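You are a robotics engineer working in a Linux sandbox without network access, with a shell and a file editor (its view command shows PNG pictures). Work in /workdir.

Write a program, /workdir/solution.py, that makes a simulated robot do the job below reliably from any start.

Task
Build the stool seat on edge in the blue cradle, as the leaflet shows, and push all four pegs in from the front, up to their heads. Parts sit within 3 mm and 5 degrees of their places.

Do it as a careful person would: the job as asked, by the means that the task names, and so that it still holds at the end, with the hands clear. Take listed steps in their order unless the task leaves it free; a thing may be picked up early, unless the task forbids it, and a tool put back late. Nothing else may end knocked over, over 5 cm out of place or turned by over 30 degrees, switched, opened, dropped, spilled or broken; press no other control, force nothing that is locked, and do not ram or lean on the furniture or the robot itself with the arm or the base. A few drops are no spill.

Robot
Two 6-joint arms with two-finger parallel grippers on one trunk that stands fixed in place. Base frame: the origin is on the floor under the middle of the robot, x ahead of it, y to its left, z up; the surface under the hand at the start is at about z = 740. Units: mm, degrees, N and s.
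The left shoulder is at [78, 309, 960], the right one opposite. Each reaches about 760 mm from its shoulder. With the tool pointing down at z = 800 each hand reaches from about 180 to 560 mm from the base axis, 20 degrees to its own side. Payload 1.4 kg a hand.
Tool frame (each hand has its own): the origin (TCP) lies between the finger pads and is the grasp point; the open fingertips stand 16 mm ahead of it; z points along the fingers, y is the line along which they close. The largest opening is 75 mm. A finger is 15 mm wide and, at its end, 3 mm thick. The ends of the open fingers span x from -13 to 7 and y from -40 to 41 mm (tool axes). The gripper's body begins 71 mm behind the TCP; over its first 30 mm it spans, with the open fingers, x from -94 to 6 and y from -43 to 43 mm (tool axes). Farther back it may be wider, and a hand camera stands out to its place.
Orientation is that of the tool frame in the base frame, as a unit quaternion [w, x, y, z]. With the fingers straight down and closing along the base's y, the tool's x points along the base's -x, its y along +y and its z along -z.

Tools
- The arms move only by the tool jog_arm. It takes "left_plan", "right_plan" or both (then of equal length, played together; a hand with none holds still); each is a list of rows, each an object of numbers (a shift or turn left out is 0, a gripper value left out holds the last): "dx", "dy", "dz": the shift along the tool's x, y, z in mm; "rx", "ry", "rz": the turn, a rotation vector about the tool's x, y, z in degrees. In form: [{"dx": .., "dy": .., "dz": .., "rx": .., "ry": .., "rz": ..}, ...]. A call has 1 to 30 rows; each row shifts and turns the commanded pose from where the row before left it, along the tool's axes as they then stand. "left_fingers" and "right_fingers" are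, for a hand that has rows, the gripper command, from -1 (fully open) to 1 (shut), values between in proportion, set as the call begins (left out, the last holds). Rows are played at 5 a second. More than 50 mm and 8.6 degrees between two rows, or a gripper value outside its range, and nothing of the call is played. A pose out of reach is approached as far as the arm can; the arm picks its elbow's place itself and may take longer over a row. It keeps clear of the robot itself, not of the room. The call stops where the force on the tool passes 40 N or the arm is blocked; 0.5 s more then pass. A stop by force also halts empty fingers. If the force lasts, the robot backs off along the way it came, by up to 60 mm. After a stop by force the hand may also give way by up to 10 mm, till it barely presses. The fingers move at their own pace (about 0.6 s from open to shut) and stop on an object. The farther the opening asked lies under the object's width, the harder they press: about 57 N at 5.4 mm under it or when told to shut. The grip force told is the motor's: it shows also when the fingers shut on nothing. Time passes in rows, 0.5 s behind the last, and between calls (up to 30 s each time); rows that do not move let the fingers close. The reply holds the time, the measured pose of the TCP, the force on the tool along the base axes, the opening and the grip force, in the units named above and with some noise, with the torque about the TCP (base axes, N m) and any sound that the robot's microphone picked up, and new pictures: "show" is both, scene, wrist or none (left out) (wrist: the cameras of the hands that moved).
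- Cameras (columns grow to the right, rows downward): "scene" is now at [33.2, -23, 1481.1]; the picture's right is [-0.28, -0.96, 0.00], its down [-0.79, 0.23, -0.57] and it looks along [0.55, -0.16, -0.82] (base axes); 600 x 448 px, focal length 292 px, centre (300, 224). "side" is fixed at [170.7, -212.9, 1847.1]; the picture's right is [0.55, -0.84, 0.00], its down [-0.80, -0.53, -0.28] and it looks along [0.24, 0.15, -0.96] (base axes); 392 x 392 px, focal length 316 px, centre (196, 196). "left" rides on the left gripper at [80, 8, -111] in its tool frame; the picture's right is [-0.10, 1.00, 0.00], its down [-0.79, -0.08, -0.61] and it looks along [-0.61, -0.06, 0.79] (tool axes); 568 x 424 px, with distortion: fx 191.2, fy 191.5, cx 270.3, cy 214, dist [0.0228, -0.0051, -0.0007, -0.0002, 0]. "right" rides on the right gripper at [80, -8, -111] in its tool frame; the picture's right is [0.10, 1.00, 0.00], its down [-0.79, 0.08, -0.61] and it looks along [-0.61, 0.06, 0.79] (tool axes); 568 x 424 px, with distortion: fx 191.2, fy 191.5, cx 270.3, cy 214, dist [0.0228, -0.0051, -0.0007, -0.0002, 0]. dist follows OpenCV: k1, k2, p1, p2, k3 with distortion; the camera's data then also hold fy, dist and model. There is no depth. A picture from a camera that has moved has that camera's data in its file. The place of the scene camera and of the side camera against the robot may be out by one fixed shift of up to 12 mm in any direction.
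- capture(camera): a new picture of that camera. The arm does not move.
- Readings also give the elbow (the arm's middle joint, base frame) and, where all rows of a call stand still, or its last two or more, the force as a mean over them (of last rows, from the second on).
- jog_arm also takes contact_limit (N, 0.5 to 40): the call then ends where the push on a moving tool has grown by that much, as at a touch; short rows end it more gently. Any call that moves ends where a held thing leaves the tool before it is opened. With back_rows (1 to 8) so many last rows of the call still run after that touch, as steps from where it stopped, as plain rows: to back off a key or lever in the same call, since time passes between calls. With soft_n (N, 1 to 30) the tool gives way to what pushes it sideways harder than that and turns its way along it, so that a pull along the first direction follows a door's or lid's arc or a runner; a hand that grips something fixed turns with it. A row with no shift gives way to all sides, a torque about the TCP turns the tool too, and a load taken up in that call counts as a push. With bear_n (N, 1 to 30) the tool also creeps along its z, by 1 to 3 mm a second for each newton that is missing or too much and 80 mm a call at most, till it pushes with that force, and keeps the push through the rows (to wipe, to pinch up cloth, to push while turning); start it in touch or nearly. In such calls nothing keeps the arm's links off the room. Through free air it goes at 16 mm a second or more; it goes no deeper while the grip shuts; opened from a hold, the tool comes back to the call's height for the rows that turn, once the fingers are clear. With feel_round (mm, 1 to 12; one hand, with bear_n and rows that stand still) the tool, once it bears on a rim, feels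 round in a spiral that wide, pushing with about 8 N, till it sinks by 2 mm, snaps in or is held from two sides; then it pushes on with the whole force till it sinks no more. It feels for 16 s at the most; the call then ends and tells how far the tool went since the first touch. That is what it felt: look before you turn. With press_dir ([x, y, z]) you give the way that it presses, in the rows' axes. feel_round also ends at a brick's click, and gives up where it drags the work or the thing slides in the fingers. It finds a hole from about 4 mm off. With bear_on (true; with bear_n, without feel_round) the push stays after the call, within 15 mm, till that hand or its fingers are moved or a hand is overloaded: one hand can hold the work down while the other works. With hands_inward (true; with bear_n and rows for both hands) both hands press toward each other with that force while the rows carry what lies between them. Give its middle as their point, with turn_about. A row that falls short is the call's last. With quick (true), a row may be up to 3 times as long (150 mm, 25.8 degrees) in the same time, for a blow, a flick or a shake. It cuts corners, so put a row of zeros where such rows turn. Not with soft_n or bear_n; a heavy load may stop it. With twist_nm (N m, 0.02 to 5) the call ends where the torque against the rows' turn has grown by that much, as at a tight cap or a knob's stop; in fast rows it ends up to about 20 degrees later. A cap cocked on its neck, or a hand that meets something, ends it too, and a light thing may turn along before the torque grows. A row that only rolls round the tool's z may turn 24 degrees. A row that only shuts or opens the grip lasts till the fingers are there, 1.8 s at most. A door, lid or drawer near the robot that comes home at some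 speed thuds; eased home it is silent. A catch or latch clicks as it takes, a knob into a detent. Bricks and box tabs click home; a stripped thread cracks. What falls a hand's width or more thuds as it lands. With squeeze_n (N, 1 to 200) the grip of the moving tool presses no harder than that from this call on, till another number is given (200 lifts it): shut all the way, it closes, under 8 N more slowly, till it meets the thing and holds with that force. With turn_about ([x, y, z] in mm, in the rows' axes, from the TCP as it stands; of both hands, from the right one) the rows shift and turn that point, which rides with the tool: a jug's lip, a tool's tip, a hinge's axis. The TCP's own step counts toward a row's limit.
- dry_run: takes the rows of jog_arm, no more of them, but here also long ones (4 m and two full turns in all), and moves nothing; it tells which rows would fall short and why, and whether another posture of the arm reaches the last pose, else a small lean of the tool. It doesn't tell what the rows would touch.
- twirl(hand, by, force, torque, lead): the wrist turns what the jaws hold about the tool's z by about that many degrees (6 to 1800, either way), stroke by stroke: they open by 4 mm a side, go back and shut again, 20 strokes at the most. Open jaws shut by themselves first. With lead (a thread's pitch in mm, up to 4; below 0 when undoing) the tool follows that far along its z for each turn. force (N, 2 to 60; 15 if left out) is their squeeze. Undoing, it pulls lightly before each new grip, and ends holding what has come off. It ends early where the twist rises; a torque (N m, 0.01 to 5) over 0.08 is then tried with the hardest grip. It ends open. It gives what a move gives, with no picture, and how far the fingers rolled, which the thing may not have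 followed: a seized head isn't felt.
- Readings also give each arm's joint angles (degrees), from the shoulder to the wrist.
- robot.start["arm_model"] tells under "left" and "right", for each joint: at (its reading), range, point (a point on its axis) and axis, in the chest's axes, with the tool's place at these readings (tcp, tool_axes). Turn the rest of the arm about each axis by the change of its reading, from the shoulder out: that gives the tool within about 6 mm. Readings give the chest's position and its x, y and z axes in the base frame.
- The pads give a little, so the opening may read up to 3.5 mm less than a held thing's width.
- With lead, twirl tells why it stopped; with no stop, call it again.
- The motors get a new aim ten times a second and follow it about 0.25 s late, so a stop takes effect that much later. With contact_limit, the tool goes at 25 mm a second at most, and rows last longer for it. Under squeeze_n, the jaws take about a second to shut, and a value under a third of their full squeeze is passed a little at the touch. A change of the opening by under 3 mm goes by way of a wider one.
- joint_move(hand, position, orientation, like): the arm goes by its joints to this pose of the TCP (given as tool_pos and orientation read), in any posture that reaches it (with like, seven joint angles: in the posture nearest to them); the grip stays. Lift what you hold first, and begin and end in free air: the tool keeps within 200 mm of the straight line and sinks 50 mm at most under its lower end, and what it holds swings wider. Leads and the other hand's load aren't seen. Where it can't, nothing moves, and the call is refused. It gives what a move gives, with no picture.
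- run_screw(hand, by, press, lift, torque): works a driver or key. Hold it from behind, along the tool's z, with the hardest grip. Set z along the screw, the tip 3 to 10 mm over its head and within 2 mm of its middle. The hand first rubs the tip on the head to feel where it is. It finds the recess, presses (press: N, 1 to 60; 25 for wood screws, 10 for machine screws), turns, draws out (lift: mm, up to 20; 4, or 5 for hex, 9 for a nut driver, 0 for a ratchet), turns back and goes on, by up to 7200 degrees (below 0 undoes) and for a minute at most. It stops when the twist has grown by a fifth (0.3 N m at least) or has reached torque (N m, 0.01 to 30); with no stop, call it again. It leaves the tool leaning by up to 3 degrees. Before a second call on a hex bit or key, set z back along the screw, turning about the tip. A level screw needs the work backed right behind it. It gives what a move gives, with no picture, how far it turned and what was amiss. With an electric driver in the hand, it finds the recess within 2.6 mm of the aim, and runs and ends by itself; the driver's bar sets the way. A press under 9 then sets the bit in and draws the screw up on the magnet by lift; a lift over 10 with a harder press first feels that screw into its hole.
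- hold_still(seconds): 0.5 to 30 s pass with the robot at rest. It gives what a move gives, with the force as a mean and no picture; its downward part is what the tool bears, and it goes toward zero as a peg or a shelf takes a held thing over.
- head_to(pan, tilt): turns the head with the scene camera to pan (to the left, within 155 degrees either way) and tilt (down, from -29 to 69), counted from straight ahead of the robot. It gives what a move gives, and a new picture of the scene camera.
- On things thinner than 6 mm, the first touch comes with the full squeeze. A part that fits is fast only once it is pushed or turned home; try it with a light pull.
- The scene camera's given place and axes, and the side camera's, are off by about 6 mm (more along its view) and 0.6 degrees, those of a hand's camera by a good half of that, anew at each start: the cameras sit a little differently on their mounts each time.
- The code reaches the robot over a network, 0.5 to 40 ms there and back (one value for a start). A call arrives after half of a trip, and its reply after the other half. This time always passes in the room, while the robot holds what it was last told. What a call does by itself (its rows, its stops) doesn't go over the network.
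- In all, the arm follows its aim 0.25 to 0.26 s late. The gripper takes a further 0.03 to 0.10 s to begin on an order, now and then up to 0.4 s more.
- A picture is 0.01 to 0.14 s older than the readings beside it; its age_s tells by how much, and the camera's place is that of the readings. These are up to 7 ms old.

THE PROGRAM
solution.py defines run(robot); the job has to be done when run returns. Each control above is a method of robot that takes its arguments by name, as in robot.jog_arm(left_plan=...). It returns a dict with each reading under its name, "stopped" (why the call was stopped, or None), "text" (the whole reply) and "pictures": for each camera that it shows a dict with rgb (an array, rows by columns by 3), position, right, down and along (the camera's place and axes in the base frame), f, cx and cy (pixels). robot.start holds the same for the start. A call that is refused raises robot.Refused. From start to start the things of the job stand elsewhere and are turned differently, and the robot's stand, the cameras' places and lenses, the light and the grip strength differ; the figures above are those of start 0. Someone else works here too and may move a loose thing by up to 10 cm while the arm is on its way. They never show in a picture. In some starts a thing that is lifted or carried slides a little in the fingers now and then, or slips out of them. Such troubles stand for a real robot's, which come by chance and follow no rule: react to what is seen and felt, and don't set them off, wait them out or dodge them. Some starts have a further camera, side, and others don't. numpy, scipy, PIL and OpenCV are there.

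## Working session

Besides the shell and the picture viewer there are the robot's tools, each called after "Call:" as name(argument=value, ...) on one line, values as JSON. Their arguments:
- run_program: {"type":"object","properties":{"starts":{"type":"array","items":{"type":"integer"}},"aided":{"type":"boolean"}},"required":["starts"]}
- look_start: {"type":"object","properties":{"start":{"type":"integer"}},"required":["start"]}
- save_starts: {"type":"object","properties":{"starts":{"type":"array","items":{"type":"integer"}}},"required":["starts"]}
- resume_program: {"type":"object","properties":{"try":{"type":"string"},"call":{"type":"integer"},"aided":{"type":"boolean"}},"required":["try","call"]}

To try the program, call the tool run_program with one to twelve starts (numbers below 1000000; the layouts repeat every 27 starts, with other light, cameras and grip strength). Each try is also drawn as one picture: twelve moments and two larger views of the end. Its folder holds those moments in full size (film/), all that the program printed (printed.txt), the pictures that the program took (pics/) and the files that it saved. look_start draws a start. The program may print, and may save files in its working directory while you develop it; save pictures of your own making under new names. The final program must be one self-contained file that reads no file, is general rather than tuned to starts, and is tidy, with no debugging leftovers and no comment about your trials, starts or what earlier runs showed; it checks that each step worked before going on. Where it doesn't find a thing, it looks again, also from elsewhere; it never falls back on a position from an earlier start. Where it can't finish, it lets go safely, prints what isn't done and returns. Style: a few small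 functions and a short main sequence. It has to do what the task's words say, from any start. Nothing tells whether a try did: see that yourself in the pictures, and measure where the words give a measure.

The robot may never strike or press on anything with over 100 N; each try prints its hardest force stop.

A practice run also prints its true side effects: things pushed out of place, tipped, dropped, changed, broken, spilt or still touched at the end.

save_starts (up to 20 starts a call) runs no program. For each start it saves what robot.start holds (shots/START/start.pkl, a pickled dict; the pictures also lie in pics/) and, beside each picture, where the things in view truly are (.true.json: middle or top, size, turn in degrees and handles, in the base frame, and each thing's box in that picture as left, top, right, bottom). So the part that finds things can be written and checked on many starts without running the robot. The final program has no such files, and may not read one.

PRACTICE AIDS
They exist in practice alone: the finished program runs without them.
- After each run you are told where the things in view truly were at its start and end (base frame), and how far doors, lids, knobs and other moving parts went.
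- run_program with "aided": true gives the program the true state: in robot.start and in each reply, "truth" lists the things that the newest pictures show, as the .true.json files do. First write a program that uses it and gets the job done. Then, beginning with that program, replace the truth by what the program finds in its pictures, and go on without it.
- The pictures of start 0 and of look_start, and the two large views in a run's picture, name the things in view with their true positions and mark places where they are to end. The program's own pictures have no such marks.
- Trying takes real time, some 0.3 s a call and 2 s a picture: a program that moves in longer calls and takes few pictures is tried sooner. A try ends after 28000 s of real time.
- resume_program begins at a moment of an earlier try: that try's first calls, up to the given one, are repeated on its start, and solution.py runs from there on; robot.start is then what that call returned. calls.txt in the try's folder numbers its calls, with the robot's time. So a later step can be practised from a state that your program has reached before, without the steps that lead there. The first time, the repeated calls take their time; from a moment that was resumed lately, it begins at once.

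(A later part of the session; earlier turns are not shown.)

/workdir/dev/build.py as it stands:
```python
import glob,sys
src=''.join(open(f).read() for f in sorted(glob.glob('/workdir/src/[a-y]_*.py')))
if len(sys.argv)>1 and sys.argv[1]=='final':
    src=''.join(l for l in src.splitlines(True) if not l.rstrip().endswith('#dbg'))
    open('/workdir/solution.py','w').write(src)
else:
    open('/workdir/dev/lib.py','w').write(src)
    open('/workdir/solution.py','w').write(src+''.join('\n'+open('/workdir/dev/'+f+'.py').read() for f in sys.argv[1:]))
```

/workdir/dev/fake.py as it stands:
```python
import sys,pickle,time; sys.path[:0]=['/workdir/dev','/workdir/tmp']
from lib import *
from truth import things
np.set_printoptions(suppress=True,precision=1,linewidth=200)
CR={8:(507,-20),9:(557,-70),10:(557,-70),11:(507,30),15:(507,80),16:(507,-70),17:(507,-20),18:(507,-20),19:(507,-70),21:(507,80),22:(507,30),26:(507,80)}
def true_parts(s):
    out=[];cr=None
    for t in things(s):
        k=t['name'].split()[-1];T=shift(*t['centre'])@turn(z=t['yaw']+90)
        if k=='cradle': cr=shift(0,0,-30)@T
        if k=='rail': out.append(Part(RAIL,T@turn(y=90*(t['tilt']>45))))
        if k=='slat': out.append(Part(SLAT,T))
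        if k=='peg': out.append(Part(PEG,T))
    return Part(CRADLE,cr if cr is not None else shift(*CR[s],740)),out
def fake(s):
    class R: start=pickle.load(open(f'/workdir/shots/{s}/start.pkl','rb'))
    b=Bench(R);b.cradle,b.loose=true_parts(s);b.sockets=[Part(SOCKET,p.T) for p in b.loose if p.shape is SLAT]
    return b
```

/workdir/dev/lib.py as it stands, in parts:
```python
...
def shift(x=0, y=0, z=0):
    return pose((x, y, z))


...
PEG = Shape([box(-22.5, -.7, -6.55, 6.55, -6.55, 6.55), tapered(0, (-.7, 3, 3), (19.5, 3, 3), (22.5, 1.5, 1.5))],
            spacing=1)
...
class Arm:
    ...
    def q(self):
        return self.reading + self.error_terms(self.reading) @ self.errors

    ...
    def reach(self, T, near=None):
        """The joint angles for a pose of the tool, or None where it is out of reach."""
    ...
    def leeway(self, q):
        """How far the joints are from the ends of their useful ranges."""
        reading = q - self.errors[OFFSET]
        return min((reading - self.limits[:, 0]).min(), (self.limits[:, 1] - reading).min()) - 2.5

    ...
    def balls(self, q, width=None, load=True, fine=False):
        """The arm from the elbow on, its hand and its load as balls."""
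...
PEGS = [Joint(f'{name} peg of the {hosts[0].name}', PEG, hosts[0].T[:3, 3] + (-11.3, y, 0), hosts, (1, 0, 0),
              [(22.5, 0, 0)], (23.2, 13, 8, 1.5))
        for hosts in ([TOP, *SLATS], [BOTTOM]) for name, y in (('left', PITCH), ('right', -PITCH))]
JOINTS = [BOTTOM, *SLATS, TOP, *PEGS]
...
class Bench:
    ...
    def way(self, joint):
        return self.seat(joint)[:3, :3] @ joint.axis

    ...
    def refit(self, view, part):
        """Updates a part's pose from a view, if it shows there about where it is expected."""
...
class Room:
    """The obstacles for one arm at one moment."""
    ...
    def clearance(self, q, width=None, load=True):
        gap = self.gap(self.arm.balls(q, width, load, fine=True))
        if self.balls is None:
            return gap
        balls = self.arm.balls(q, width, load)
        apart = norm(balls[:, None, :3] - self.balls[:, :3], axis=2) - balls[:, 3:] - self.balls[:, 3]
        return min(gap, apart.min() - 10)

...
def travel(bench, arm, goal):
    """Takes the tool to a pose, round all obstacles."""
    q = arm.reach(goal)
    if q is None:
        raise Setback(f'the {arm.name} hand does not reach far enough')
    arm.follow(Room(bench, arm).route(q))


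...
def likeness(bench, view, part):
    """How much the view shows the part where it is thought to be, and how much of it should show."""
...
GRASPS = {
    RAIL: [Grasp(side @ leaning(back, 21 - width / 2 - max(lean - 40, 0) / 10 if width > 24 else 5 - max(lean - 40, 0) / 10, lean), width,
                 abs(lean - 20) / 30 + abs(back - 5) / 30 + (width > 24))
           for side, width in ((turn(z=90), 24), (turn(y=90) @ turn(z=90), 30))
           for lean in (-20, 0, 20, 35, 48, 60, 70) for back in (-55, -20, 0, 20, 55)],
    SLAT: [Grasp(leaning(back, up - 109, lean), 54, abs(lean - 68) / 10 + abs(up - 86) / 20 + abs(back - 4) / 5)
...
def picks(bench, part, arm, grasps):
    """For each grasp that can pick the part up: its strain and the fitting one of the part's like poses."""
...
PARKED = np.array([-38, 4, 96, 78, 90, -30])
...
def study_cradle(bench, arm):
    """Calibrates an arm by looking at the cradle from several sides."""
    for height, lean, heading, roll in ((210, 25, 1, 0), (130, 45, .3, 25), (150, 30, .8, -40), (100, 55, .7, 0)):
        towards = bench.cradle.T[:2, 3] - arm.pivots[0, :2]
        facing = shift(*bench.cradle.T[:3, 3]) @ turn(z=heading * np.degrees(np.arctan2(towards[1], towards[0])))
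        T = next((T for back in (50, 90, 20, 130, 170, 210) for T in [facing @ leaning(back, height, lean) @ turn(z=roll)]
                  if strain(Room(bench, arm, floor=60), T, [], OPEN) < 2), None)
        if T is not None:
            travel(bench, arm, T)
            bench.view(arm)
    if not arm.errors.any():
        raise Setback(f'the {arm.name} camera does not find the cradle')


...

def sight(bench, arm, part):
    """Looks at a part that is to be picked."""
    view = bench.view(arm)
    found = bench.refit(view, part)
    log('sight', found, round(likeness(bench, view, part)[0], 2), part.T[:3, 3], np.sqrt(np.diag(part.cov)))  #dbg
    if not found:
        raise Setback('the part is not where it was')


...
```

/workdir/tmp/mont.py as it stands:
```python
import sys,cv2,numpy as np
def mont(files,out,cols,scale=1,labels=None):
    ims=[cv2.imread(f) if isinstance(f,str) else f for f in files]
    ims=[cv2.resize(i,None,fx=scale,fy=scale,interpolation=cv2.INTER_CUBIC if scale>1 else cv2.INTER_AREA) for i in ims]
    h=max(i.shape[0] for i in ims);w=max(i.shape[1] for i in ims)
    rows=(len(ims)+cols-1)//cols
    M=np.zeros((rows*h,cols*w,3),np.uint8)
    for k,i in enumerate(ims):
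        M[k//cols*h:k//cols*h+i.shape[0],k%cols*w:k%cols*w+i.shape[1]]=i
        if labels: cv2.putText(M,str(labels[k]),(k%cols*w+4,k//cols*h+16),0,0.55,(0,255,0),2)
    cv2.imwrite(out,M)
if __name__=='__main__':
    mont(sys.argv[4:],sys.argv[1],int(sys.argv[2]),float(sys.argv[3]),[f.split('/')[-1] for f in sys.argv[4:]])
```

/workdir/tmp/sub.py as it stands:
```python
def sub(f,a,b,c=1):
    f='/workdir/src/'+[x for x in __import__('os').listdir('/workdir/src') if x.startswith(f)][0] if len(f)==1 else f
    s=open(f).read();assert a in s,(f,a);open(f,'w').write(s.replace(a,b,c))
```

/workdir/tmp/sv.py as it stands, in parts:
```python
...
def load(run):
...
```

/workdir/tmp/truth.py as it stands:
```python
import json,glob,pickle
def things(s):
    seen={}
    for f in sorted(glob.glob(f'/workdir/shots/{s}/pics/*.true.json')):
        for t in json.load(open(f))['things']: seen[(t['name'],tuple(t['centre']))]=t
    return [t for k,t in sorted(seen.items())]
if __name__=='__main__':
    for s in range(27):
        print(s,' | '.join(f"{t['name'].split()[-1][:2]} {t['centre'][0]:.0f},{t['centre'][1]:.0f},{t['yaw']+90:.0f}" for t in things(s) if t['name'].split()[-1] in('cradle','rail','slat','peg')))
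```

View /tmp/m.png

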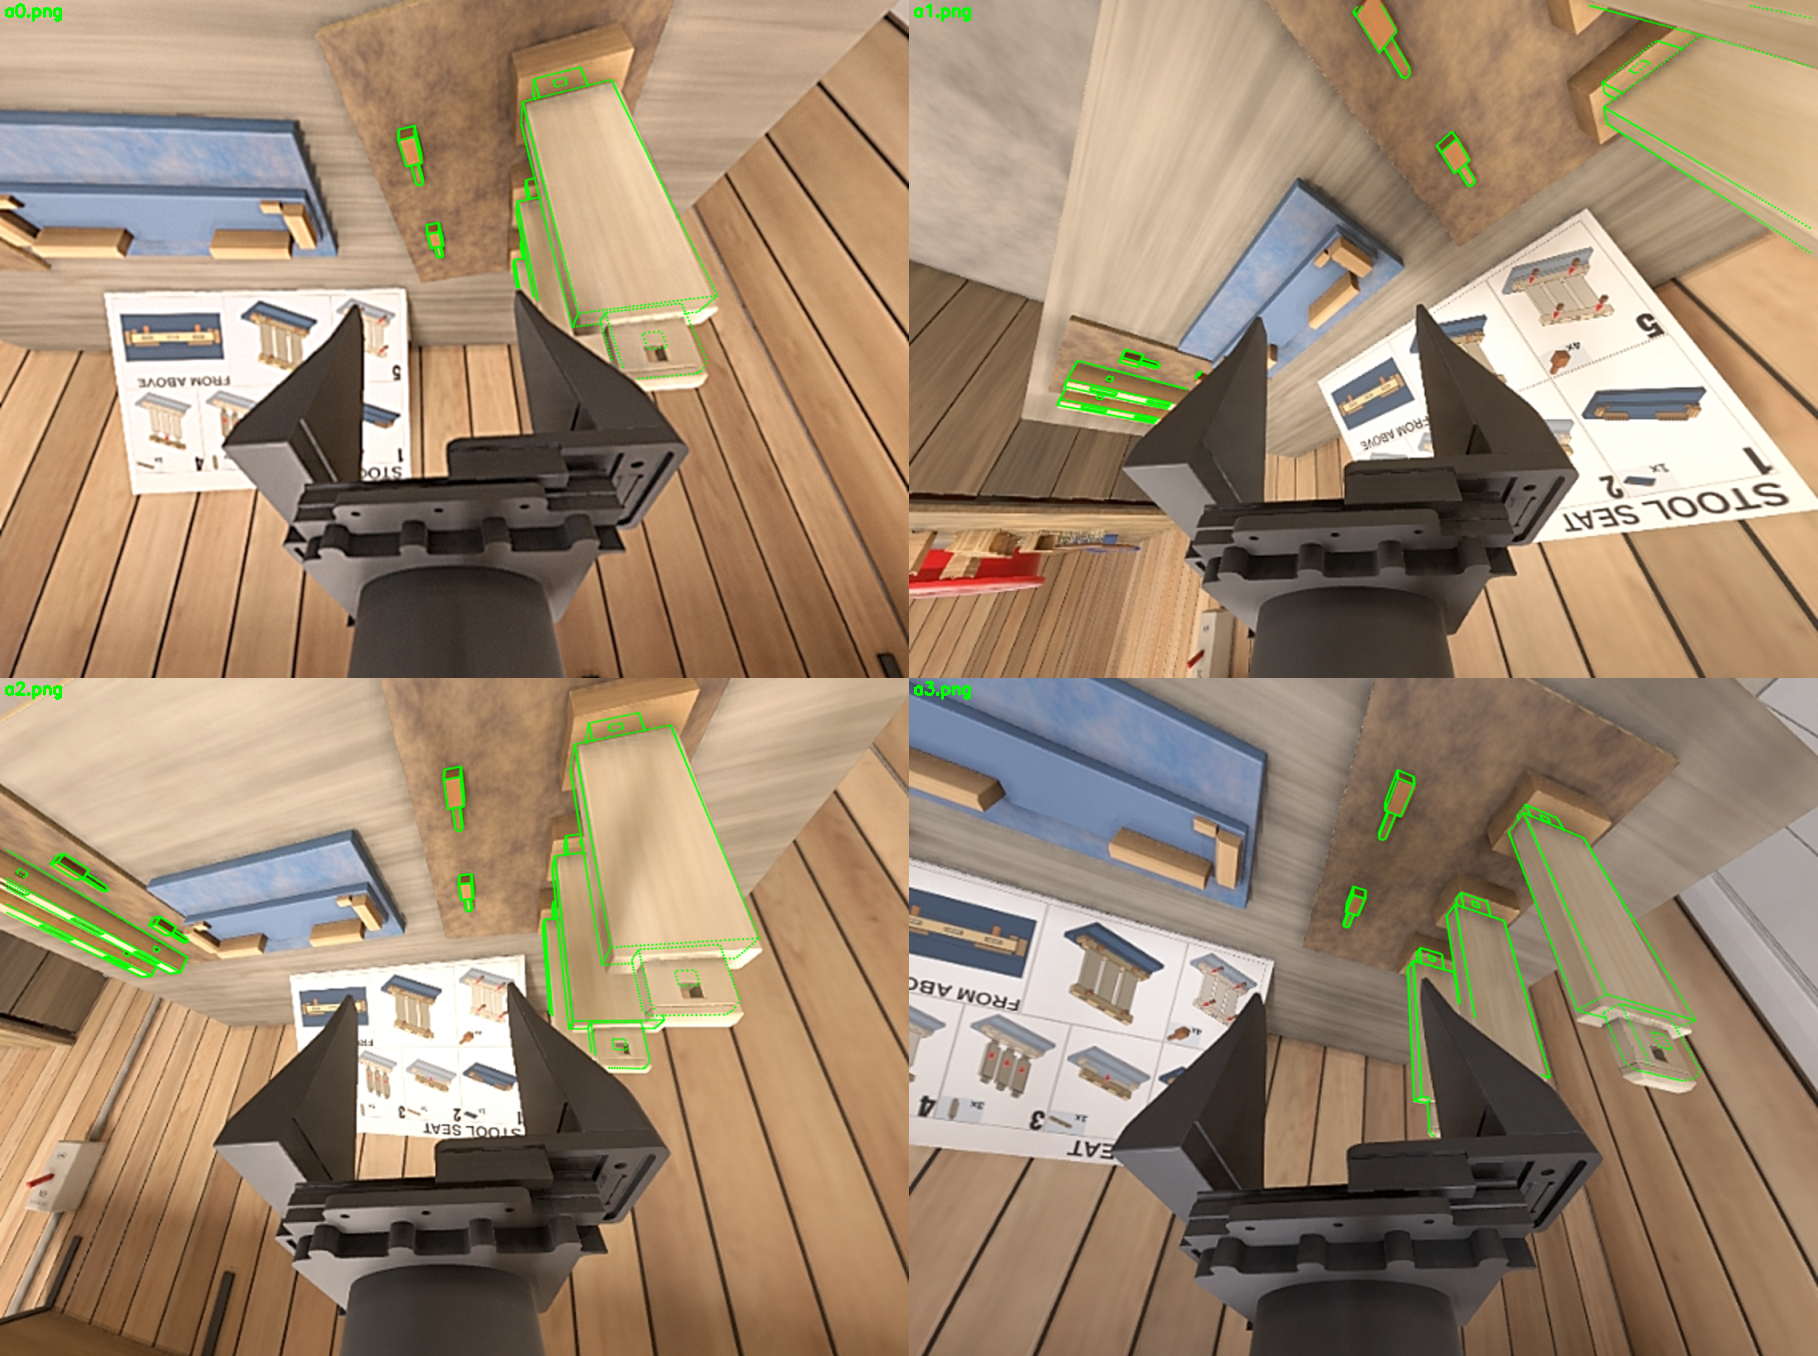

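```bash
cd /workdir; export OMP_NUM_THREADS=1 OPENBLAS_NUM_THREADS=1; PYTHONPATH=tmp python3 - <<'E'
from sub import sub
sub('f','''        """Its mean likeness in the views, and the part as the most telling of them shows it."""''','''        """Its likeness in the views, best and mean alike, and the part as the most telling view shows it."""''')
sub('f',"        return np.average(scores, weights=weights), self","        return (scores.max() + np.average(scores, weights=weights)) / 2, self")
sub('f',"if score > .29)","if score > .31)")
E
python3 dev/build.py dbg; for r in 029_start1 029_start15 029_start6 029_start9; do echo $r; grep -E "^sight|^##|^picked|^taken|Setback:|^[0-9]+ part" runs/$r/fits.txt | awk '/^##/{printf "\n%s %s:",$2,$3} /^[0-9]+ part/{q=$3"/"$4} /^sight/{printf " %s(%s)",$3,q} /^picked|^taken/{printf " |"} /Setback/{printf " !"}' | sed 's/q0//g;s/0\././g' | cut -c1-250; echo; done
```

```text
029_start1

bottom rail: .51(.96/w216) .54(.93/w233) .58(.89/w229) |
left slat: .0(.63/w139) .1(.61/w100) !
left slat: .6(.71/w185) .64(.68/w172) .38(.78/w156) .37(.74/w148) |
middle slat: .61(.76/w186) .55(.71/w174) .3(.80/w160) .3(.79/w154) .28(.80/w156) |
right slat: .71(.85/w165) .55(.75/w182) .28(.74/w159) |
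top rail: .31(.95/w147) .31(.91/w181) .22(.64/w120) | !
top rail:
top rail: !
top rail: !
top rail: !
top rail: !

029_start15

bottom rail: .25(.93/w161) .39(.92/w176) .17(.67/w123) |
left slat: .69(.75/w181) .75(.76/w142) .61(.86/w140) |
middle slat: .68(.83/w156) .61(.77/w163) .64(.90/w144) .63(.89/w142) |
right slat: .66(.82/w157) .65(.77/w163) .64(.89/w141) |
top rail: .46(.96/w134) .45(.96/w141) .42(.94/w144) .43(.94/w144) | .31(.77/w111) .14(.75/w94) .07(.80/w98) .02(.82/w79) |
left peg: .63(.75/w42) .15(.72/w36) .04(.71/w25) |
left peg:
right peg: .37(.79/w39) .26(.77/w35) .09(.75/w24) .09(.75/w24) |
right peg:
left peg: .49(.82/w38) .28(.80/w34) .07(.69/w24) .11(.69/w25) |
left peg:
right peg: .22(.81/w38) .12(.73/w37) .03(.78/w27) |
right peg:

029_start6

bottom rail: .45(.89/w213) .39(.90/w233) .39(.87/w229) |
left slat: .64(.69/w184) .62(.73/w138) .51(.81/w140) .54(.79/w135) |
middle slat: .67(.74/w176) .7(.66/w154) .47(.74/w134) |
right slat: .75(.87/w153) .63(.72/w170) .53(.76/w146) .65(.76/w142) |
top rail: .37(.92/w150) .24(.75/w150) .0(.50/w48) .01(.72/w52) |
left peg: .51(.76/w38) .19(.73/w32) .1(.62/w27) |
left peg:
right peg: .18(.75/w47) .09(.72/w36) .02(.51/w26) .02(.46/w26) !
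right peg: .15(.78/w41) .1(.71/w37) .05(.77/w27) |
right peg:
left peg: .48(.81/w37) .11(.75/w32) .08(.66/w23) .04(.65/w26) |
left peg:
right peg: .23(.74/w38) .13(.73/w37) .05(.64/w27) |
right peg:

029_start9

bottom rail: .53(.93/w189) .45(.90/w209) .38(.87/w186) | !
bottom rail: .55(.89/w170) .38(.86/w210) .33(.82/w185) |
left slat: .36(.73/w185) .69(.77/w136) .35(.87/w144) |
middle slat: !
middle slat: .73(.75/w164) .65(.79/w159) .3(.91/w144) .2(.92/w137) |
right slat: .71(.79/w154) .73(.81/w165) .27(.91/w138) |
top rail: .66(.91/w158) .61(.91/w167) .71(.87/w167) | .53(.72/w46) .47(.77/w72) .23(.86/w112) .27(.80/w121) |
top rail:
left peg: .25(.77/w39) .03(.66/w35) .01(.82/w25) |
left peg: !
left peg: .12(.79/w40) .06(.76/w39) .01(.80/w29) | !
left peg: !
left peg: !
```

```bash
cd /workdir; cat runs/0[12]*/printed.txt | grep -o "arm stopped: .*" | sort | uniq -c | sort -rn | head; grep -l "dry_run" dev/*.py
```

```text
      3 arm stopped: out of reach
      1 arm stopped: stopped in row 11 (right hand): the held thing left the tool; the commanded pose is now the measured one
dev/x2.py
```

```bash
cd /workdir; ls dev; cat dev/$(grep -l "dry_run" dev/x*.py | tail -1 | xargs basename) | head -30; grep -h -i "dry_run" runs/*/calls.txt | head -3 | cut -c1-300
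```

```text
__pycache__
base0.py
base1.py
base2.py
build.py
dbg.py
fake.py
geo0.py
kin0.py
lib.py
replay.py
trk.py
vis0.py
x1.py
x2.py
x3.py
x4.py
x5.py
x6.py
x7.py
x8.py
x9.py
xs.py
import re
def run(robot):
    b=Bench(Spy(robot));out=[]
    for a in b.arms: park(b,a)
    a=b.arms[0]
    for n in range(260):
        if n<80: q0=np.array([47,49,90,-35,132,11])+RNG.normal(size=6)*(6,6,8,12,8,10)*(n>0)
        elif n<120: q0=np.array([46,37,103,-26,133,23])+RNG.normal(size=6)*(6,6,8,12,8,10)*(n>80)
        else: q0=RNG.uniform((-40,-20,40,-80,30,-100),(80,80,170,85,150,100))
        path=np.linspace(a.aim,q0,31)[1:]
        P=[a.chain(q)[0] for q in [a.aim,*path]]
        rows=[dict(zip(('dx','dy','dz','rx','ry','rz'),untwist(inv(x)@y).tolist())) for x,y in zip(P,P[1:])]
        try: t=robot.dry_run(**{a.name+'_plan':rows})['text']
        except robot.Refused as e: t='every refused'
        out.append((path,t))
        if 'every' not in t:
            k=int(re.search(r'row (\d+)',t).group(1))-1
            log(n,path[k].round(),P[k+1][:3,3].round(),t[:150])
    pickle.dump(out,open('dry.pkl','wb'))
166 317.4 s dry_run
2 3.5 s dry_run
3 3.5 s dry_run
```

```bash
cd /workdir; f=$(ls runs/*/dry.pkl | tail -1); echo $f; d=$(dirname $f); grep -v "^  call\|^     [lr] e" $d/fits.txt | cut -c1-260 | head -8; python3 - <<E
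import pickle,re,collections
o=pickle.load(open('$f','rb'))
print(collections.Counter(re.sub(r'[-\d.]+','N',t)[:230] for p,t in o).most_common(8))
E
```

```text
runs/028_start9/dry.pkl
121 [ 67.  56.  60.  62.  64. -49.] [ 199. -145.  814.] left hand would fall short: row 27, 28, 29, 30 (row 27: the arm would meet the robot's body; short by 12.0 mm and 1.0 degrees; no clear posture reache
122 [ 47.  52. 146. -48. 118.  -8.] [309. 154. 658.] left hand would fall short: row 28, 29, 30 (row 28: the arm would meet the robot's body; short by 6.0 mm and 1.0 degrees; no clear posture reaches the
130 [ 64.  58. 117. -31. 110.  41.] [274. -82. 647.] left hand would fall short: row 26, 27, 28, 29, 30 (row 26: the arm would meet the robot's body; short by 12.0 mm and 1.0 degrees; no clear posture re
133 [ 38.  19. 139.  32.  84. -45.] [208. 198. 772.] left hand would fall short: row 22, 23, 24, 25, 26, 27, 28, 29, 30 (row 22: the arm would meet the robot's body; short by 8.0 mm and 2.0 degrees; no c
135 [  8.  62. 156. -43.  34. -64.] [185. 164. 654.] left hand would fall short: row 30 (row 30: the arm would meet the robot's body; short by 4.0 mm and 1.0 degrees; no clear posture reaches the last po
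141 [ 53.  31. 127.   6. 121.  54.] [313.  61. 749.] left hand would fall short: row 26, 27, 28, 29, 30 (row 26: the arm would meet the robot's body; short by 3.0 mm and 0.0 degrees; no clear posture rea
151 [-15.  50. 138.   3. 120. -42.] [200. 452. 688.] left hand would fall short: row 24, 25, 26, 27, 28, 29, 30 (row 24: the arm would meet the robot's body; short by 4.0 mm and 1.0 degrees; no clear pos
158 [ 16.  28. 131.  50.  73.  -9.] [178. 222. 801.] left hand would fall short: row 16, 17, 18, 19, 20, 21, 22, 23, 24, 25, 26, 27, 28, 29, 30 (row 16: the arm would meet the robot's body; short by 13.0
[('every row is in reach', 223), ("left hand would fall short: row N, N, N, N (row N: the arm would meet the robot's body; short by N mm and N degrees; no clear posture reaches the last pose from here)", 3), ("left hand would fall short: row N, N, N (row N: the arm would meet the robot's body; short by N mm and N degrees; no clear posture reaches the last pose from here; it does with the tool turned by [N, N, N] degrees about the base a", 3), ("left hand would fall short: row N, N, N, N, N (row N: the arm would meet the robot's body; short by N mm and N degrees; no clear posture reaches the last pose from here)", 3), ("left hand would fall short: row N, N, N, N, N (row N: the arm would meet the robot's body; short by N mm and N degrees; no clear posture reaches the last pose from here; it does with the tool turned by [N, N, N] degrees about the ", 3), ("left hand would fall short: row N, N, N, N, N, N, N, N, N, N, N, N, N, N, N (row N: the arm would meet the robot's body; short by N mm and N degrees; no clear posture reaches the last pose from here)", 3), ("left hand would fall short: row N (row N: the arm would meet the robot's body; short by N mm and N degrees; no clear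 posture reaches the last pose from here; it does with the tool turned by [N, N, N] degrees about the base axes)", 2), ("left hand would fall short: row N, N (row N: the arm would meet the robot's body; short by N mm and N degrees; no clear posture reaches the last pose from here; it does with the tool turned by [N, N, N] degrees about the base axes", 2)]
```

```bash
cd /workdir; export OMP_NUM_THREADS=1 OPENBLAS_NUM_THREADS=1; python3 - <<'E'
import sys;sys.path[:0]=['/workdir/dev','/workdir/tmp']
from fake import *
b=fake(3)
for a in b.arms: a.reading=PARKED.astype(float)
loose=b.loose;b.loose=[p for p in loose if p.shape is PEG]
for j in JOINTS[:5]: b.built[j]=0
for j in PEGS:
  for a in b.arms:
    seat=b.seat(j);room=Room(b,a,more=[(j.shape,seat)],floor=0,alone=True)
    for g in GRASPS[PEG][:3]:
      out=[]
      for back in (0,46):
        T=shift(*-back*b.way(j))@seat@g.T;q=a.reach(T)
        if q is None: out.append('unreach');continue
        B=a.balls(q,20,False,True);low=B[B[:,2]-B[:,3]<930]
        out.append(f'q{q.round()} lee{a.leeway(q):.0f} cl{room.clearance(q,20,False):.0f} '+(str(low[np.argmin(low[:,0]-low[:,3])].round()) if len(low) else ''))
      if out[0]!='unreach': print(j.name[:5],j.name[-11:],a.name,*out)
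for p in b.loose:
    for a in b.arms: print(p.T[:3,3].round(),a.name,{GRASPS[PEG].index(g):round(c,1) for g,(c,_) in picks(b,p,a,GRASPS[PEG]).items()})
E
ls shots/3/pics; python3 tmp/mont.py /tmp/m.png 2 1.5 shots/3/pics/*scene.png start0/pics/000_side.png
```

```text
left  he top rail right q[ 19.   0. 107.  48. 129.  55.] lee37 cl0  q[ 27.  -2. 109.  56. 132.  65.] lee30 cl25 
left  he top rail right q[ 16.   3. 102.  54. 122.  54.] lee31 cl0  q[ 24.  -0. 105.  59. 125.  63.] lee26 cl25 
left  he top rail right q[ 22.  -2. 113.  42. 136.  55.] lee39 cl-0  q[ 30.  -3. 113.  52. 140.  67.] lee33 cl25 
right he top rail right q[ -1. -29. 131.  42. 119.  34.] lee41 cl0  q[ 10. -35. 133.  53. 126.  46.] lee33 cl25 
right he top rail right q[ -5. -25. 126.  48. 113.  33.] lee37 cl0  q[  5. -31. 128.  56. 118.  43.] lee29 cl25 
right he top rail right q[  3. -34. 137.  36. 126.  34.] lee36 cl-0  q[ 16. -38. 137.  50. 134.  48.] lee35 cl25 
left  bottom rail left q[ 60.  76.  33.  27. 101.  11.] lee28 cl0 [ 314. -158.  824.   20.] q[ 62.  60.  65.  11. 102.  12.] lee56 cl24 [ 281. -126.  824.   20.]
left  bottom rail left q[ 61.  68.  54.   8. 102.  10.] lee48 cl-0 [ 313. -157.  806.   20.] q[ 62.  56.  76.  -4. 103.  11.] lee59 cl24 [ 280. -124.  806.   20.]
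left  bottom rail right q[ 19.  20. 133.   3. 129.  55.] lee39 cl0 [ 302. -169.  824.   20.] q[ 27.  18. 136.  10. 132.  65.] lee37 cl24 [ 269. -136.  824.   20.]
left  bottom rail right q[ 16.  20. 130.  10. 122.  54.] lee43 cl-3 [ 305. -172.  841.   20.] q[ 24.  17. 133.  14. 125.  63.] lee40 cl24 [ 272. -139.  841.   20.]
left  bottom rail right q[ 22.  21. 137.  -5. 136.  55.] lee36 cl-0 [ 301. -168.  805.   20.] q[ 30.  19. 138.   5. 140.  67.] lee35 cl24 [ 268. -135.  805.   20.]
right bottom rail right q[ -1.  -2. 164. -18. 119.  34.] lee8 cl0 [ 200. -271.  824.   20.] q[ 10. -10. 169.  -8. 126.  46.] lee4 cl-20 [ 168. -238.  824.   20.]
right bottom rail right q[ -5.  -2. 159.  -8. 113.  33.] lee14 cl-3 [ 203. -273.  841.   20.] q[  5. -10. 164.  -1. 118.  43.] lee8 cl-18 [ 170. -241.  841.   20.]
right bottom rail right q[  3.   1. 169. -31. 126.  34.] lee3 cl-0 [ 199. -269.  805.   20.] unreach
[ 199. -451.  756.] left {}
[ 199. -451.  756.] right {}
[ 272. -518.  756.] left {}
[ 272. -518.  756.] right {3: np.float64(0.0), 4: np.float64(0.5)}
[ 456. -114.  756.] left {0: np.float64(0.1), 1: np.float64(0.1), 2: np.float64(0.1), 4: np.float64(0.6)}
[ 456. -114.  756.] right {0: np.float64(0.1), 1: np.float64(0.1), 2: np.float64(0.1), 3: np.float64(0.0), 4: np.float64(0.5), 5: np.float64(1.2), 6: np.float64(2.9)}
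[ 527. -185.  756.] left {0: np.float64(0.1), 2: np.float64(0.1)}
[ 527. -185.  756.] right {0: np.float64(0.1), 1: np.float64(0.1), 2: np.float64(0.1), 4: np.float64(0.5), 5: np.float64(2.5)}
000_left.json
000_left.png
000_left.true.json
000_right.json
000_right.png
000_right.true.json
000_scene.json
000_scene.png
000_scene.true.json
000_side.json
000_side.png
000_side.true.json
```

View /tmp/m.png

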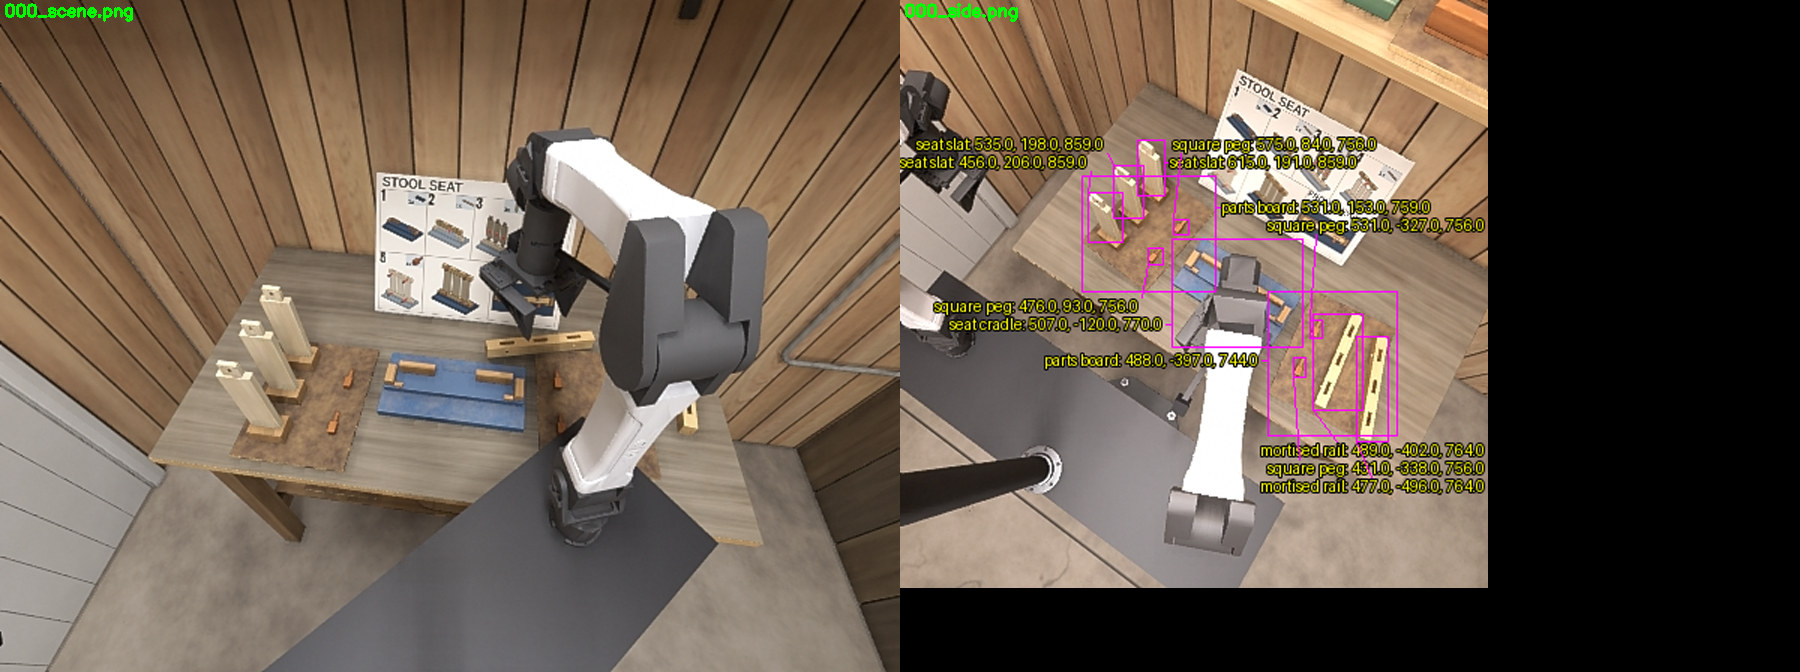

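```bash
cd /workdir; export OMP_NUM_THREADS=1 OPENBLAS_NUM_THREADS=1; PYTHONPATH=tmp python3 - <<'E'
from sub import sub
sub('h','''def sight(bench, arm, part):
    """Looks at a part that is to be picked."""
    view = bench.view(arm)
    found = bench.refit(view, part)
''','''def sight(bench, arm, part, wary=False):
    """Looks at a part that is to be picked; if wary, its edges alone don't prove that it is there."""
    view = bench.view(arm)
    found = bench.refit(view, part) and not (wary and likeness(bench, view, part)[0] < .12)
''')
sub('h','''        travel(bench, arm, T)
        sight(bench, arm, part)
''','''        travel(bench, arm, T)
        sight(bench, arm, part, wary=back > 50 and part.shape is not PEG)
''')
E
python3 dev/build.py dbg
```

```text
(no output)
```

Call:
run_program(starts=[54,55,56,58,59,61,62,63], aided=true)

```text
start 54: the program ran to its end; ended at 1375 s after 633 calls; force stops 0; side effects: none; picture: runs/032_start54/film.png
truly, at the start (base frame, mm): seat slat middle [456.0, 206.0, 859.0], turned -95.0 degrees; seat slat middle [535.0, 198.0, 859.0], turned -95.0 degrees; seat slat middle [615.0, 191.0, 859.0], turned -95.0 degrees; mortised rail middle [489.0, -402.0, 764.0], turned 7.0 degrees; square peg middle [476.0, 93.0, 756.0], turned -95.0 degrees; square peg middle [431.0, -338.0, 756.0], turned -83.0 degrees; mortised rail middle [477.0, -496.0, 764.0], turned 17.0 degrees; square peg middle [575.0, 84.0, 756.0], turned -95.0 degrees; square peg middle [531.0, -327.0, 756.0], turned -83.0 degrees; seat cradle middle [507.0, -120.0, 770.0], turned -90.0 degrees; parts board middle [488.0, -397.0, 744.0], turned -83.0 degrees; parts board middle [531.0, 153.0, 759.0], turned -95.0 degrees
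truly, at the end (base frame, mm): seat slat middle [508.0, -48.0, 884.0], turned -90.0 degrees; seat slat middle [508.0, -121.0, 884.0], turned -90.0 degrees; seat slat middle [508.0, -193.0, 884.0], turned -90.0 degrees; mortised rail middle [508.0, -121.0, 789.0], turned 90.0 degrees; square peg middle [495.0, -192.0, 979.0], turned -91.0 degrees; square peg middle [496.0, -193.0, 789.0], turned -89.0 degrees; mortised rail middle [508.0, -120.0, 979.0], turned 90.0 degrees; square peg middle [496.0, -49.0, 789.0], turned -90.0 degrees; square peg middle [496.0, -48.0, 979.0], turned -91.0 degrees; parts board middle [488.0, -397.0, 744.0], turned -83.0 degrees
survey 7 p0.43 p0.48 p0.62 r0.66 r0.67 s0.55 s0.56 s0.62
br 0.5; ls -0.5; middle slat: the part did not go in
ms 1.9; survey 3 p0.35 p0.37 p0.41 p0.46 r0.59 s0.63
right slat: the part did not go in
rs -0.2; survey 6 p0.33 p0.37 p0.49 p0.50 r0.51
top rail: the part is not where it was
top rail: the part is not where it was
tr -0.3; survey 5 p0.41 p0.43 p0.57 p0.63
lptr 4.9; lptr 0.2; rptr 8.3; rptr 1.3; lpbr 6.4; lpbr 0.5; rpbr 4.6; rpbr 1.4; The seat is built and all four pegs are home.

start 55: the program ran to its end; ended at 1233 s after 637 calls; force stops 0; side effects: none; picture: runs/032_start55/film.png
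truly, at the start (base frame, mm): seat slat middle [431.0, 317.0, 859.0], turned -83.0 degrees; seat slat middle [510.0, 326.0, 859.0], turned -83.0 degrees; seat slat middle [590.0, 335.0, 859.0], turned -83.0 degrees; mortised rail middle [481.0, -316.0, 764.0], turned -13.0 degrees; square peg middle [474.0, 211.0, 756.0], turned -83.0 degrees; square peg middle [448.0, -236.0, 756.0], turned -103.0 degrees; mortised rail middle [514.0, -383.0, 764.0], turned -22.0 degrees; square peg middle [573.0, 223.0, 756.0], turned -83.0 degrees; square peg middle [546.0, -258.0, 756.0], turned -103.0 degrees; parts board middle [483.0, -311.0, 744.0], turned -103.0 degrees; parts board middle [516.0, 281.0, 759.0], turned -83.0 degrees
truly, at the end (base frame, mm): seat slat middle [508.0, 52.0, 884.0], turned -90.0 degrees; seat slat middle [508.0, -20.0, 884.0], turned -90.0 degrees; seat slat middle [508.0, -92.0, 884.0], turned -90.0 degrees; mortised rail middle [508.0, -20.0, 979.0], turned 90.0 degrees; square peg middle [496.0, 52.0, 979.0], turned -90.0 degrees; square peg middle [496.0, -92.0, 789.0], turned -90.0 degrees; mortised rail middle [508.0, -20.0, 789.0], turned 90.0 degrees; square peg middle [496.0, 52.0, 789.0], turned -90.0 degrees; square peg middle [496.0, -92.0, 979.0], turned -91.0 degrees; parts board middle [483.0, -311.0, 744.0], turned -103.0 degrees; parts board middle [515.0, 281.0, 759.0], turned -83.0 degrees
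survey 5 p0.32 p0.32 p0.40 p0.41 r0.67 r0.69 s0.49 s0.61 s0.66
br 0.2; ls -0.3; ms 0.5; rs 1.0; tr 0.6; lptr 5.2; lptr -0.1; rptr 8.4; rptr 0.2; left peg of the bottom rail: the part did not go in
left peg of the bottom rail: the part did not go in
left peg of the bottom rail: the part did not go in
left peg of the bottom rail: the part did not go in
lpbr 8.4; lpbr 0.5; survey 5 p0.45
rpbr 7.4; rpbr 1.0; The seat is built and all four pegs are home.

start 56: the program ran to its end; ended at 1142 s after 555 calls; force stops 0; side effects: none; picture: runs/032_start56/film.png
truly, at the start (base frame, mm): seat slat middle [420.0, 247.0, 859.0], turned -91.0 degrees; seat slat middle [500.0, 246.0, 859.0], turned -91.0 degrees; seat slat middle [580.0, 245.0, 859.0], turned -91.0 degrees; mortised rail middle [367.0, -116.0, 755.0], turned 103.0 degrees; square peg middle [449.0, 136.0, 756.0], turned -91.0 degrees; square peg middle [472.0, -328.0, 756.0], turned -87.0 degrees; mortised rail middle [469.0, -506.0, 762.0], turned -168.0 degrees; square peg middle [549.0, 135.0, 756.0], turned -91.0 degrees; square peg middle [572.0, -324.0, 756.0], turned -87.0 degrees; parts board middle [524.0, -391.0, 744.0], turned -87.0 degrees; parts board middle [500.0, 201.0, 759.0], turned -91.0 degrees
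truly, at the end (base frame, mm): seat slat middle [508.0, -48.0, 884.0], turned -90.0 degrees; seat slat middle [508.0, -120.0, 884.0], turned -90.0 degrees; seat slat middle [508.0, -192.0, 884.0], turned -90.0 degrees; mortised rail middle [508.0, -120.0, 979.0], turned 90.0 degrees; square peg middle [495.0, -192.0, 979.0], turned -90.0 degrees; square peg middle [496.0, -48.0, 979.0], turned -90.0 degrees; mortised rail middle [508.0, -120.0, 789.0], turned -90.0 degrees; square peg middle [496.0, -192.0, 789.0], turned -90.0 degrees; square peg middle [496.0, -48.0, 789.0], turned -90.0 degrees; parts board middle [524.0, -391.0, 744.0], turned -87.0 degrees; parts board middle [499.0, 201.0, 759.0], turned -90.0 degrees
survey 3 p0.35 p0.38 p0.47 p0.53 r0.48 r0.52 s0.55 s0.57 s0.58
br -0.2; left slat: the part did not go in
ls 0.5; survey 5 p0.38 p0.47 p0.51 p0.68 r0.77 s0.64 s0.70
ms 1.1; rs 1.7; tr 0.2; lptr 5.4; lptr -0.5; rptr 6.1; rptr 1.0; lpbr 3.5; lpbr 0.2; rpbr 4.6; rpbr 0.6; The seat is built and all four pegs are home.

start 58: the program ran to its end; ended at 509 s after 226 calls; force stops 0; side effects: seat slat is still touched; seat rail does not stay where it was left; picture: runs/032_start58/film.png
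truly, at the start (base frame, mm): seat slat middle [397.0, 434.0, 859.0], turned -85.0 degrees; seat slat middle [476.0, 441.0, 859.0], turned -85.0 degrees; seat slat middle [556.0, 448.0, 859.0], turned -85.0 degrees; mortised rail middle [524.0, -208.0, 764.0], turned -3.0 degrees; square peg middle [437.0, 327.0, 756.0], turned -85.0 degrees; square peg middle [478.0, -135.0, 756.0], turned -93.0 degrees; mortised rail middle [498.0, -316.0, 762.0], turned -12.0 degrees; square peg middle [536.0, 336.0, 756.0], turned -85.0 degrees; square peg middle [578.0, -141.0, 756.0], turned -93.0 degrees; parts board middle [480.0, 396.0, 759.0], turned -85.0 degrees; seat cradle middle [507.0, 80.0, 770.0], turned -90.0 degrees; parts board middle [524.0, -203.0, 744.0], turned -93.0 degrees
truly, at the end (base frame, mm): seat slat middle [219.0, 615.0, 952.0], turned -78.0 degrees; seat slat middle [234.0, 545.0, 960.0], turned -78.0 degrees; seat slat middle [252.0, 471.0, 979.0], turned -80.0 degrees; mortised rail middle [169.0, 525.0, 893.0], turned 102.0 degrees; square peg middle [436.0, 327.0, 756.0], turned -85.0 degrees; square peg middle [478.0, -135.0, 756.0], turned -93.0 degrees; mortised rail middle [498.0, -316.0, 762.0], turned -12.0 degrees; square peg middle [536.0, 336.0, 756.0], turned -85.0 degrees; square peg middle [578.0, -141.0, 756.0], turned -93.0 degrees; parts board middle [480.0, 396.0, 759.0], turned -85.0 degrees
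survey 4 p0.40 p0.46 p0.47 p0.62 r0.43 r0.72 s0.56 s0.61 s0.63
br -1.3; ls -0.5; ms 1.1; rs 6.0; right slat: the part is not to be seen in its joint
right slat: the part is not to be seen in its joint
right slat: the part is not to be seen in its joint
right slat: the part is not to be seen in its joint
right slat: the part is not to be seen in its joint
right slat: the part is not to be seen in its joint
Not done: right slat, top rail, left peg of the top rail, right peg of the top rail, left peg of the bottom rail, right peg of the bottom rail.

start 59: the program ran to its end; ended at 818 s after 427 calls; force stops 0; side effects: none; picture: runs/032_start59/film.png
truly, at the start (base frame, mm): seat slat middle [424.0, 204.0, 859.0], turned -94.0 degrees; seat slat middle [504.0, 197.0, 859.0], turned -94.0 degrees; seat slat middle [583.0, 191.0, 859.0], turned -94.0 degrees; mortised rail middle [489.0, -429.0, 764.0], turned -10.0 degrees; square peg middle [446.0, 92.0, 756.0], turned -94.0 degrees; square peg middle [453.0, -351.0, 756.0], turned -100.0 degrees; mortised rail middle [524.0, -508.0, 764.0], turned 176.0 degrees; square peg middle [545.0, 84.0, 756.0], turned -94.0 degrees; square peg middle [551.0, -369.0, 756.0], turned -100.0 degrees; parts board middle [490.0, -424.0, 744.0], turned -100.0 degrees; parts board middle [500.0, 153.0, 759.0], turned -94.0 degrees
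truly, at the end (base frame, mm): seat slat middle [507.0, -48.0, 884.0], turned -90.0 degrees; seat slat middle [508.0, -120.0, 884.0], turned -90.0 degrees; seat slat middle [507.0, -192.0, 884.0], turned -90.0 degrees; mortised rail middle [390.0, -123.0, 755.0], turned 87.0 degrees; square peg middle [445.0, 90.0, 756.0], turned -94.0 degrees; square peg middle [453.0, -351.0, 756.0], turned -100.0 degrees; mortised rail middle [507.0, -120.0, 789.0], turned -90.0 degrees; square peg middle [545.0, 83.0, 756.0], turned -94.0 degrees; square peg middle [551.0, -369.0, 756.0], turned -100.0 degrees; parts board middle [490.0, -424.0, 744.0], turned -100.0 degrees
survey 3 p0.35 p0.35 p0.51 p0.56 r0.74 r0.76 s0.58 s0.59 s0.63
br 0.1; ls 0.3; ms 0.6; right slat: the part did not go in
right slat: the part did not go in
right slat: the part did not go in
rs 0.1; survey 5 p0.42 p0.48 p0.60 p0.63 r0.81
top rail: the part is not where it was
top rail: the part is not where it was
top rail: the part is not where it was
Not done: top rail, left peg of the top rail, right peg of the top rail, left peg of the bottom rail, right peg of the bottom rail.

start 61: the program ran to its end; ended at 1240 s after 609 calls; force stops 0; side effects: none; picture: runs/032_start61/film.png
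truly, at the start (base frame, mm): seat slat middle [406.0, 293.0, 859.0], turned -89.0 degrees; seat slat middle [486.0, 294.0, 859.0], turned -89.0 degrees; seat slat middle [566.0, 295.0, 859.0], turned -89.0 degrees; mortised rail middle [491.0, -450.0, 755.0], turned 175.0 degrees; square peg middle [438.0, 184.0, 756.0], turned -89.0 degrees; square peg middle [435.0, -220.0, 756.0], turned -89.0 degrees; mortised rail middle [565.0, -349.0, 764.0], turned -168.0 degrees; square peg middle [537.0, 185.0, 756.0], turned -89.0 degrees; square peg middle [535.0, -218.0, 756.0], turned -89.0 degrees; parts board middle [485.0, -284.0, 744.0], turned -89.0 degrees; parts board middle [486.0, 249.0, 759.0], turned -89.0 degrees
truly, at the end (base frame, mm): seat slat middle [508.0, 52.0, 884.0], turned -90.0 degrees; seat slat middle [508.0, -20.0, 884.0], turned -90.0 degrees; seat slat middle [508.0, -92.0, 884.0], turned -90.0 degrees; mortised rail middle [508.0, -20.0, 789.0], turned -90.0 degrees; square peg middle [496.0, -91.0, 979.0], turned -92.0 degrees; square peg middle [496.0, 52.0, 789.0], turned -90.0 degrees; mortised rail middle [508.0, -20.0, 979.0], turned -90.0 degrees; square peg middle [523.0, 242.0, 756.0], turned -72.0 degrees; square peg middle [496.0, 53.0, 979.0], turned -91.0 degrees; parts board middle [486.0, -284.0, 744.0], turned -89.0 degrees; parts board middle [486.0, 249.0, 759.0], turned -89.0 degrees
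survey 3 p0.43 p0.46 p0.49 p0.57 r0.39 r0.63 s0.51 s0.54 s0.65
br -0.2; ls 0.7; ms -0.5; right slat: the part did not go in
rs 2.3; survey 3 p0.37 p0.38 p0.51 p0.63 r0.60
tr 0.0; left peg of the top rail: the part is not where it was
survey 5 p0.33 p0.45 p0.46 p0.49
lptr 13.0; lptr 0.2; rptr 7.2; rptr 0.0; left peg of the bottom rail: the part did not go in
lpbr 8.7; lpbr 0.2; survey 5 p0.44
right peg of the bottom rail: no such part is within reach
survey 5 p0.34
right peg of the bottom rail: no such part is within reach
survey 6 p0.39
right peg of the bottom rail: no such part is within reach
Not done: right peg of the bottom rail.

start 62: the program ran to its end; ended at 1281 s after 582 calls; force stops 0; side effects: none; picture: runs/032_start62/film.png
truly, at the start (base frame, mm): seat slat middle [452.0, 339.0, 859.0], turned -91.0 degrees; seat slat middle [532.0, 337.0, 859.0], turned -91.0 degrees; seat slat middle [612.0, 335.0, 859.0], turned -91.0 degrees; mortised rail middle [517.0, -303.0, 764.0], turned -3.0 degrees; square peg middle [479.0, 228.0, 756.0], turned -91.0 degrees; square peg middle [472.0, -230.0, 756.0], turned -93.0 degrees; mortised rail middle [470.0, -407.0, 763.0], turned 153.0 degrees; square peg middle [579.0, 226.0, 756.0], turned -91.0 degrees; square peg middle [572.0, -236.0, 756.0], turned -93.0 degrees; parts board middle [518.0, -298.0, 744.0], turned -93.0 degrees; parts board middle [530.0, 292.0, 759.0], turned -91.0 degrees
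truly, at the end (base frame, mm): seat slat middle [508.0, 51.0, 884.0], turned -90.0 degrees; seat slat middle [508.0, -21.0, 884.0], turned -90.0 degrees; seat slat middle [508.0, -93.0, 884.0], turned -90.0 degrees; mortised rail middle [508.0, -20.0, 979.0], turned -90.0 degrees; square peg middle [496.0, -93.0, 789.0], turned -90.0 degrees; square peg middle [496.0, 52.0, 979.0], turned -91.0 degrees; mortised rail middle [508.0, -21.0, 789.0], turned -90.0 degrees; square peg middle [496.0, 51.0, 789.0], turned -89.0 degrees; square peg middle [496.0, -92.0, 979.0], turned -91.0 degrees; parts board middle [518.0, -298.0, 744.0], turned -93.0 degrees; parts board middle [529.0, 292.0, 759.0], turned -91.0 degrees
survey 7 p0.37 p0.39 p0.41 p0.47 r0.56 r0.70 s0.56 s0.58 s0.65
br 0.4; ls 0.6; ms 0.4; right slat: the part did not go in
rs 1.6; survey 3 p0.36 p0.41 p0.45 p0.50 r0.70
top rail: the right arm stopped: stopped in row 8 (right hand): the held thing left the tool; the commanded pose is now the measured one
survey 7 p0.37 p0.43 p0.43 p0.43 r0.68
top rail: the part is not where it was
tr -0.2; survey 5 p0.40 p0.41 p0.47 p0.49
lptr 7.3; lptr 0.7; rptr 6.7; rptr 0.0; lpbr 8.3; lpbr 0.9; rpbr 7.0; rpbr 0.7; The seat is built and all four pegs are home.

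start 63: the program ran to its end; ended at 1017 s after 469 calls; force stops 0; side effects: none; picture: runs/032_start63/film.png
truly, at the start (base frame, mm): seat slat middle [460.0, 286.0, 859.0], turned -95.0 degrees; seat slat middle [540.0, 279.0, 859.0], turned -95.0 degrees; seat slat middle [619.0, 273.0, 859.0], turned -95.0 degrees; mortised rail middle [507.0, -342.0, 764.0], turned 0.0 degrees; square peg middle [481.0, 174.0, 756.0], turned -95.0 degrees; square peg middle [458.0, -272.0, 756.0], turned -90.0 degrees; mortised rail middle [507.0, -410.0, 764.0], turned 0.0 degrees; square peg middle [580.0, 165.0, 756.0], turned -95.0 degrees; square peg middle [558.0, -272.0, 756.0], turned -90.0 degrees; parts board middle [507.0, -337.0, 744.0], turned -90.0 degrees; parts board middle [536.0, 235.0, 759.0], turned -95.0 degrees
truly, at the end (base frame, mm): seat slat middle [558.0, 3.0, 884.0], turned -90.0 degrees; seat slat middle [558.0, -69.0, 884.0], turned -90.0 degrees; seat slat middle [558.0, -141.0, 884.0], turned -90.0 degrees; mortised rail middle [558.0, -69.0, 979.0], turned 90.0 degrees; square peg middle [546.0, -142.0, 789.0], turned -90.0 degrees; square peg middle [546.0, 3.0, 979.0], turned -91.0 degrees; mortised rail middle [558.0, -70.0, 789.0], turned 90.0 degrees; square peg middle [546.0, 2.0, 789.0], turned -90.0 degrees; square peg middle [544.0, -141.0, 979.0], turned -89.0 degrees; parts board middle [507.0, -337.0, 744.0], turned -90.0 degrees; parts board middle [535.0, 235.0, 759.0], turned -95.0 degrees
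survey 3 p0.44 p0.46 p0.53 p0.60 r0.52 r0.66 s0.46 s0.55 s0.68
br 0.4; ls -0.1; ms 0.1; rs 0.1; top rail: the part is not where it was
survey 3 p0.39 p0.52 p0.57 p0.68 r0.60
tr 0.1; lptr 6.4; lptr 0.0; rptr 1.5; lpbr 7.6; lpbr 0.5; right peg of the bottom rail: the left hand does not reach far enough
survey 5 p0.53
rpbr 5.3; rpbr 0.0; The seat is built and all four pegs are home.
```

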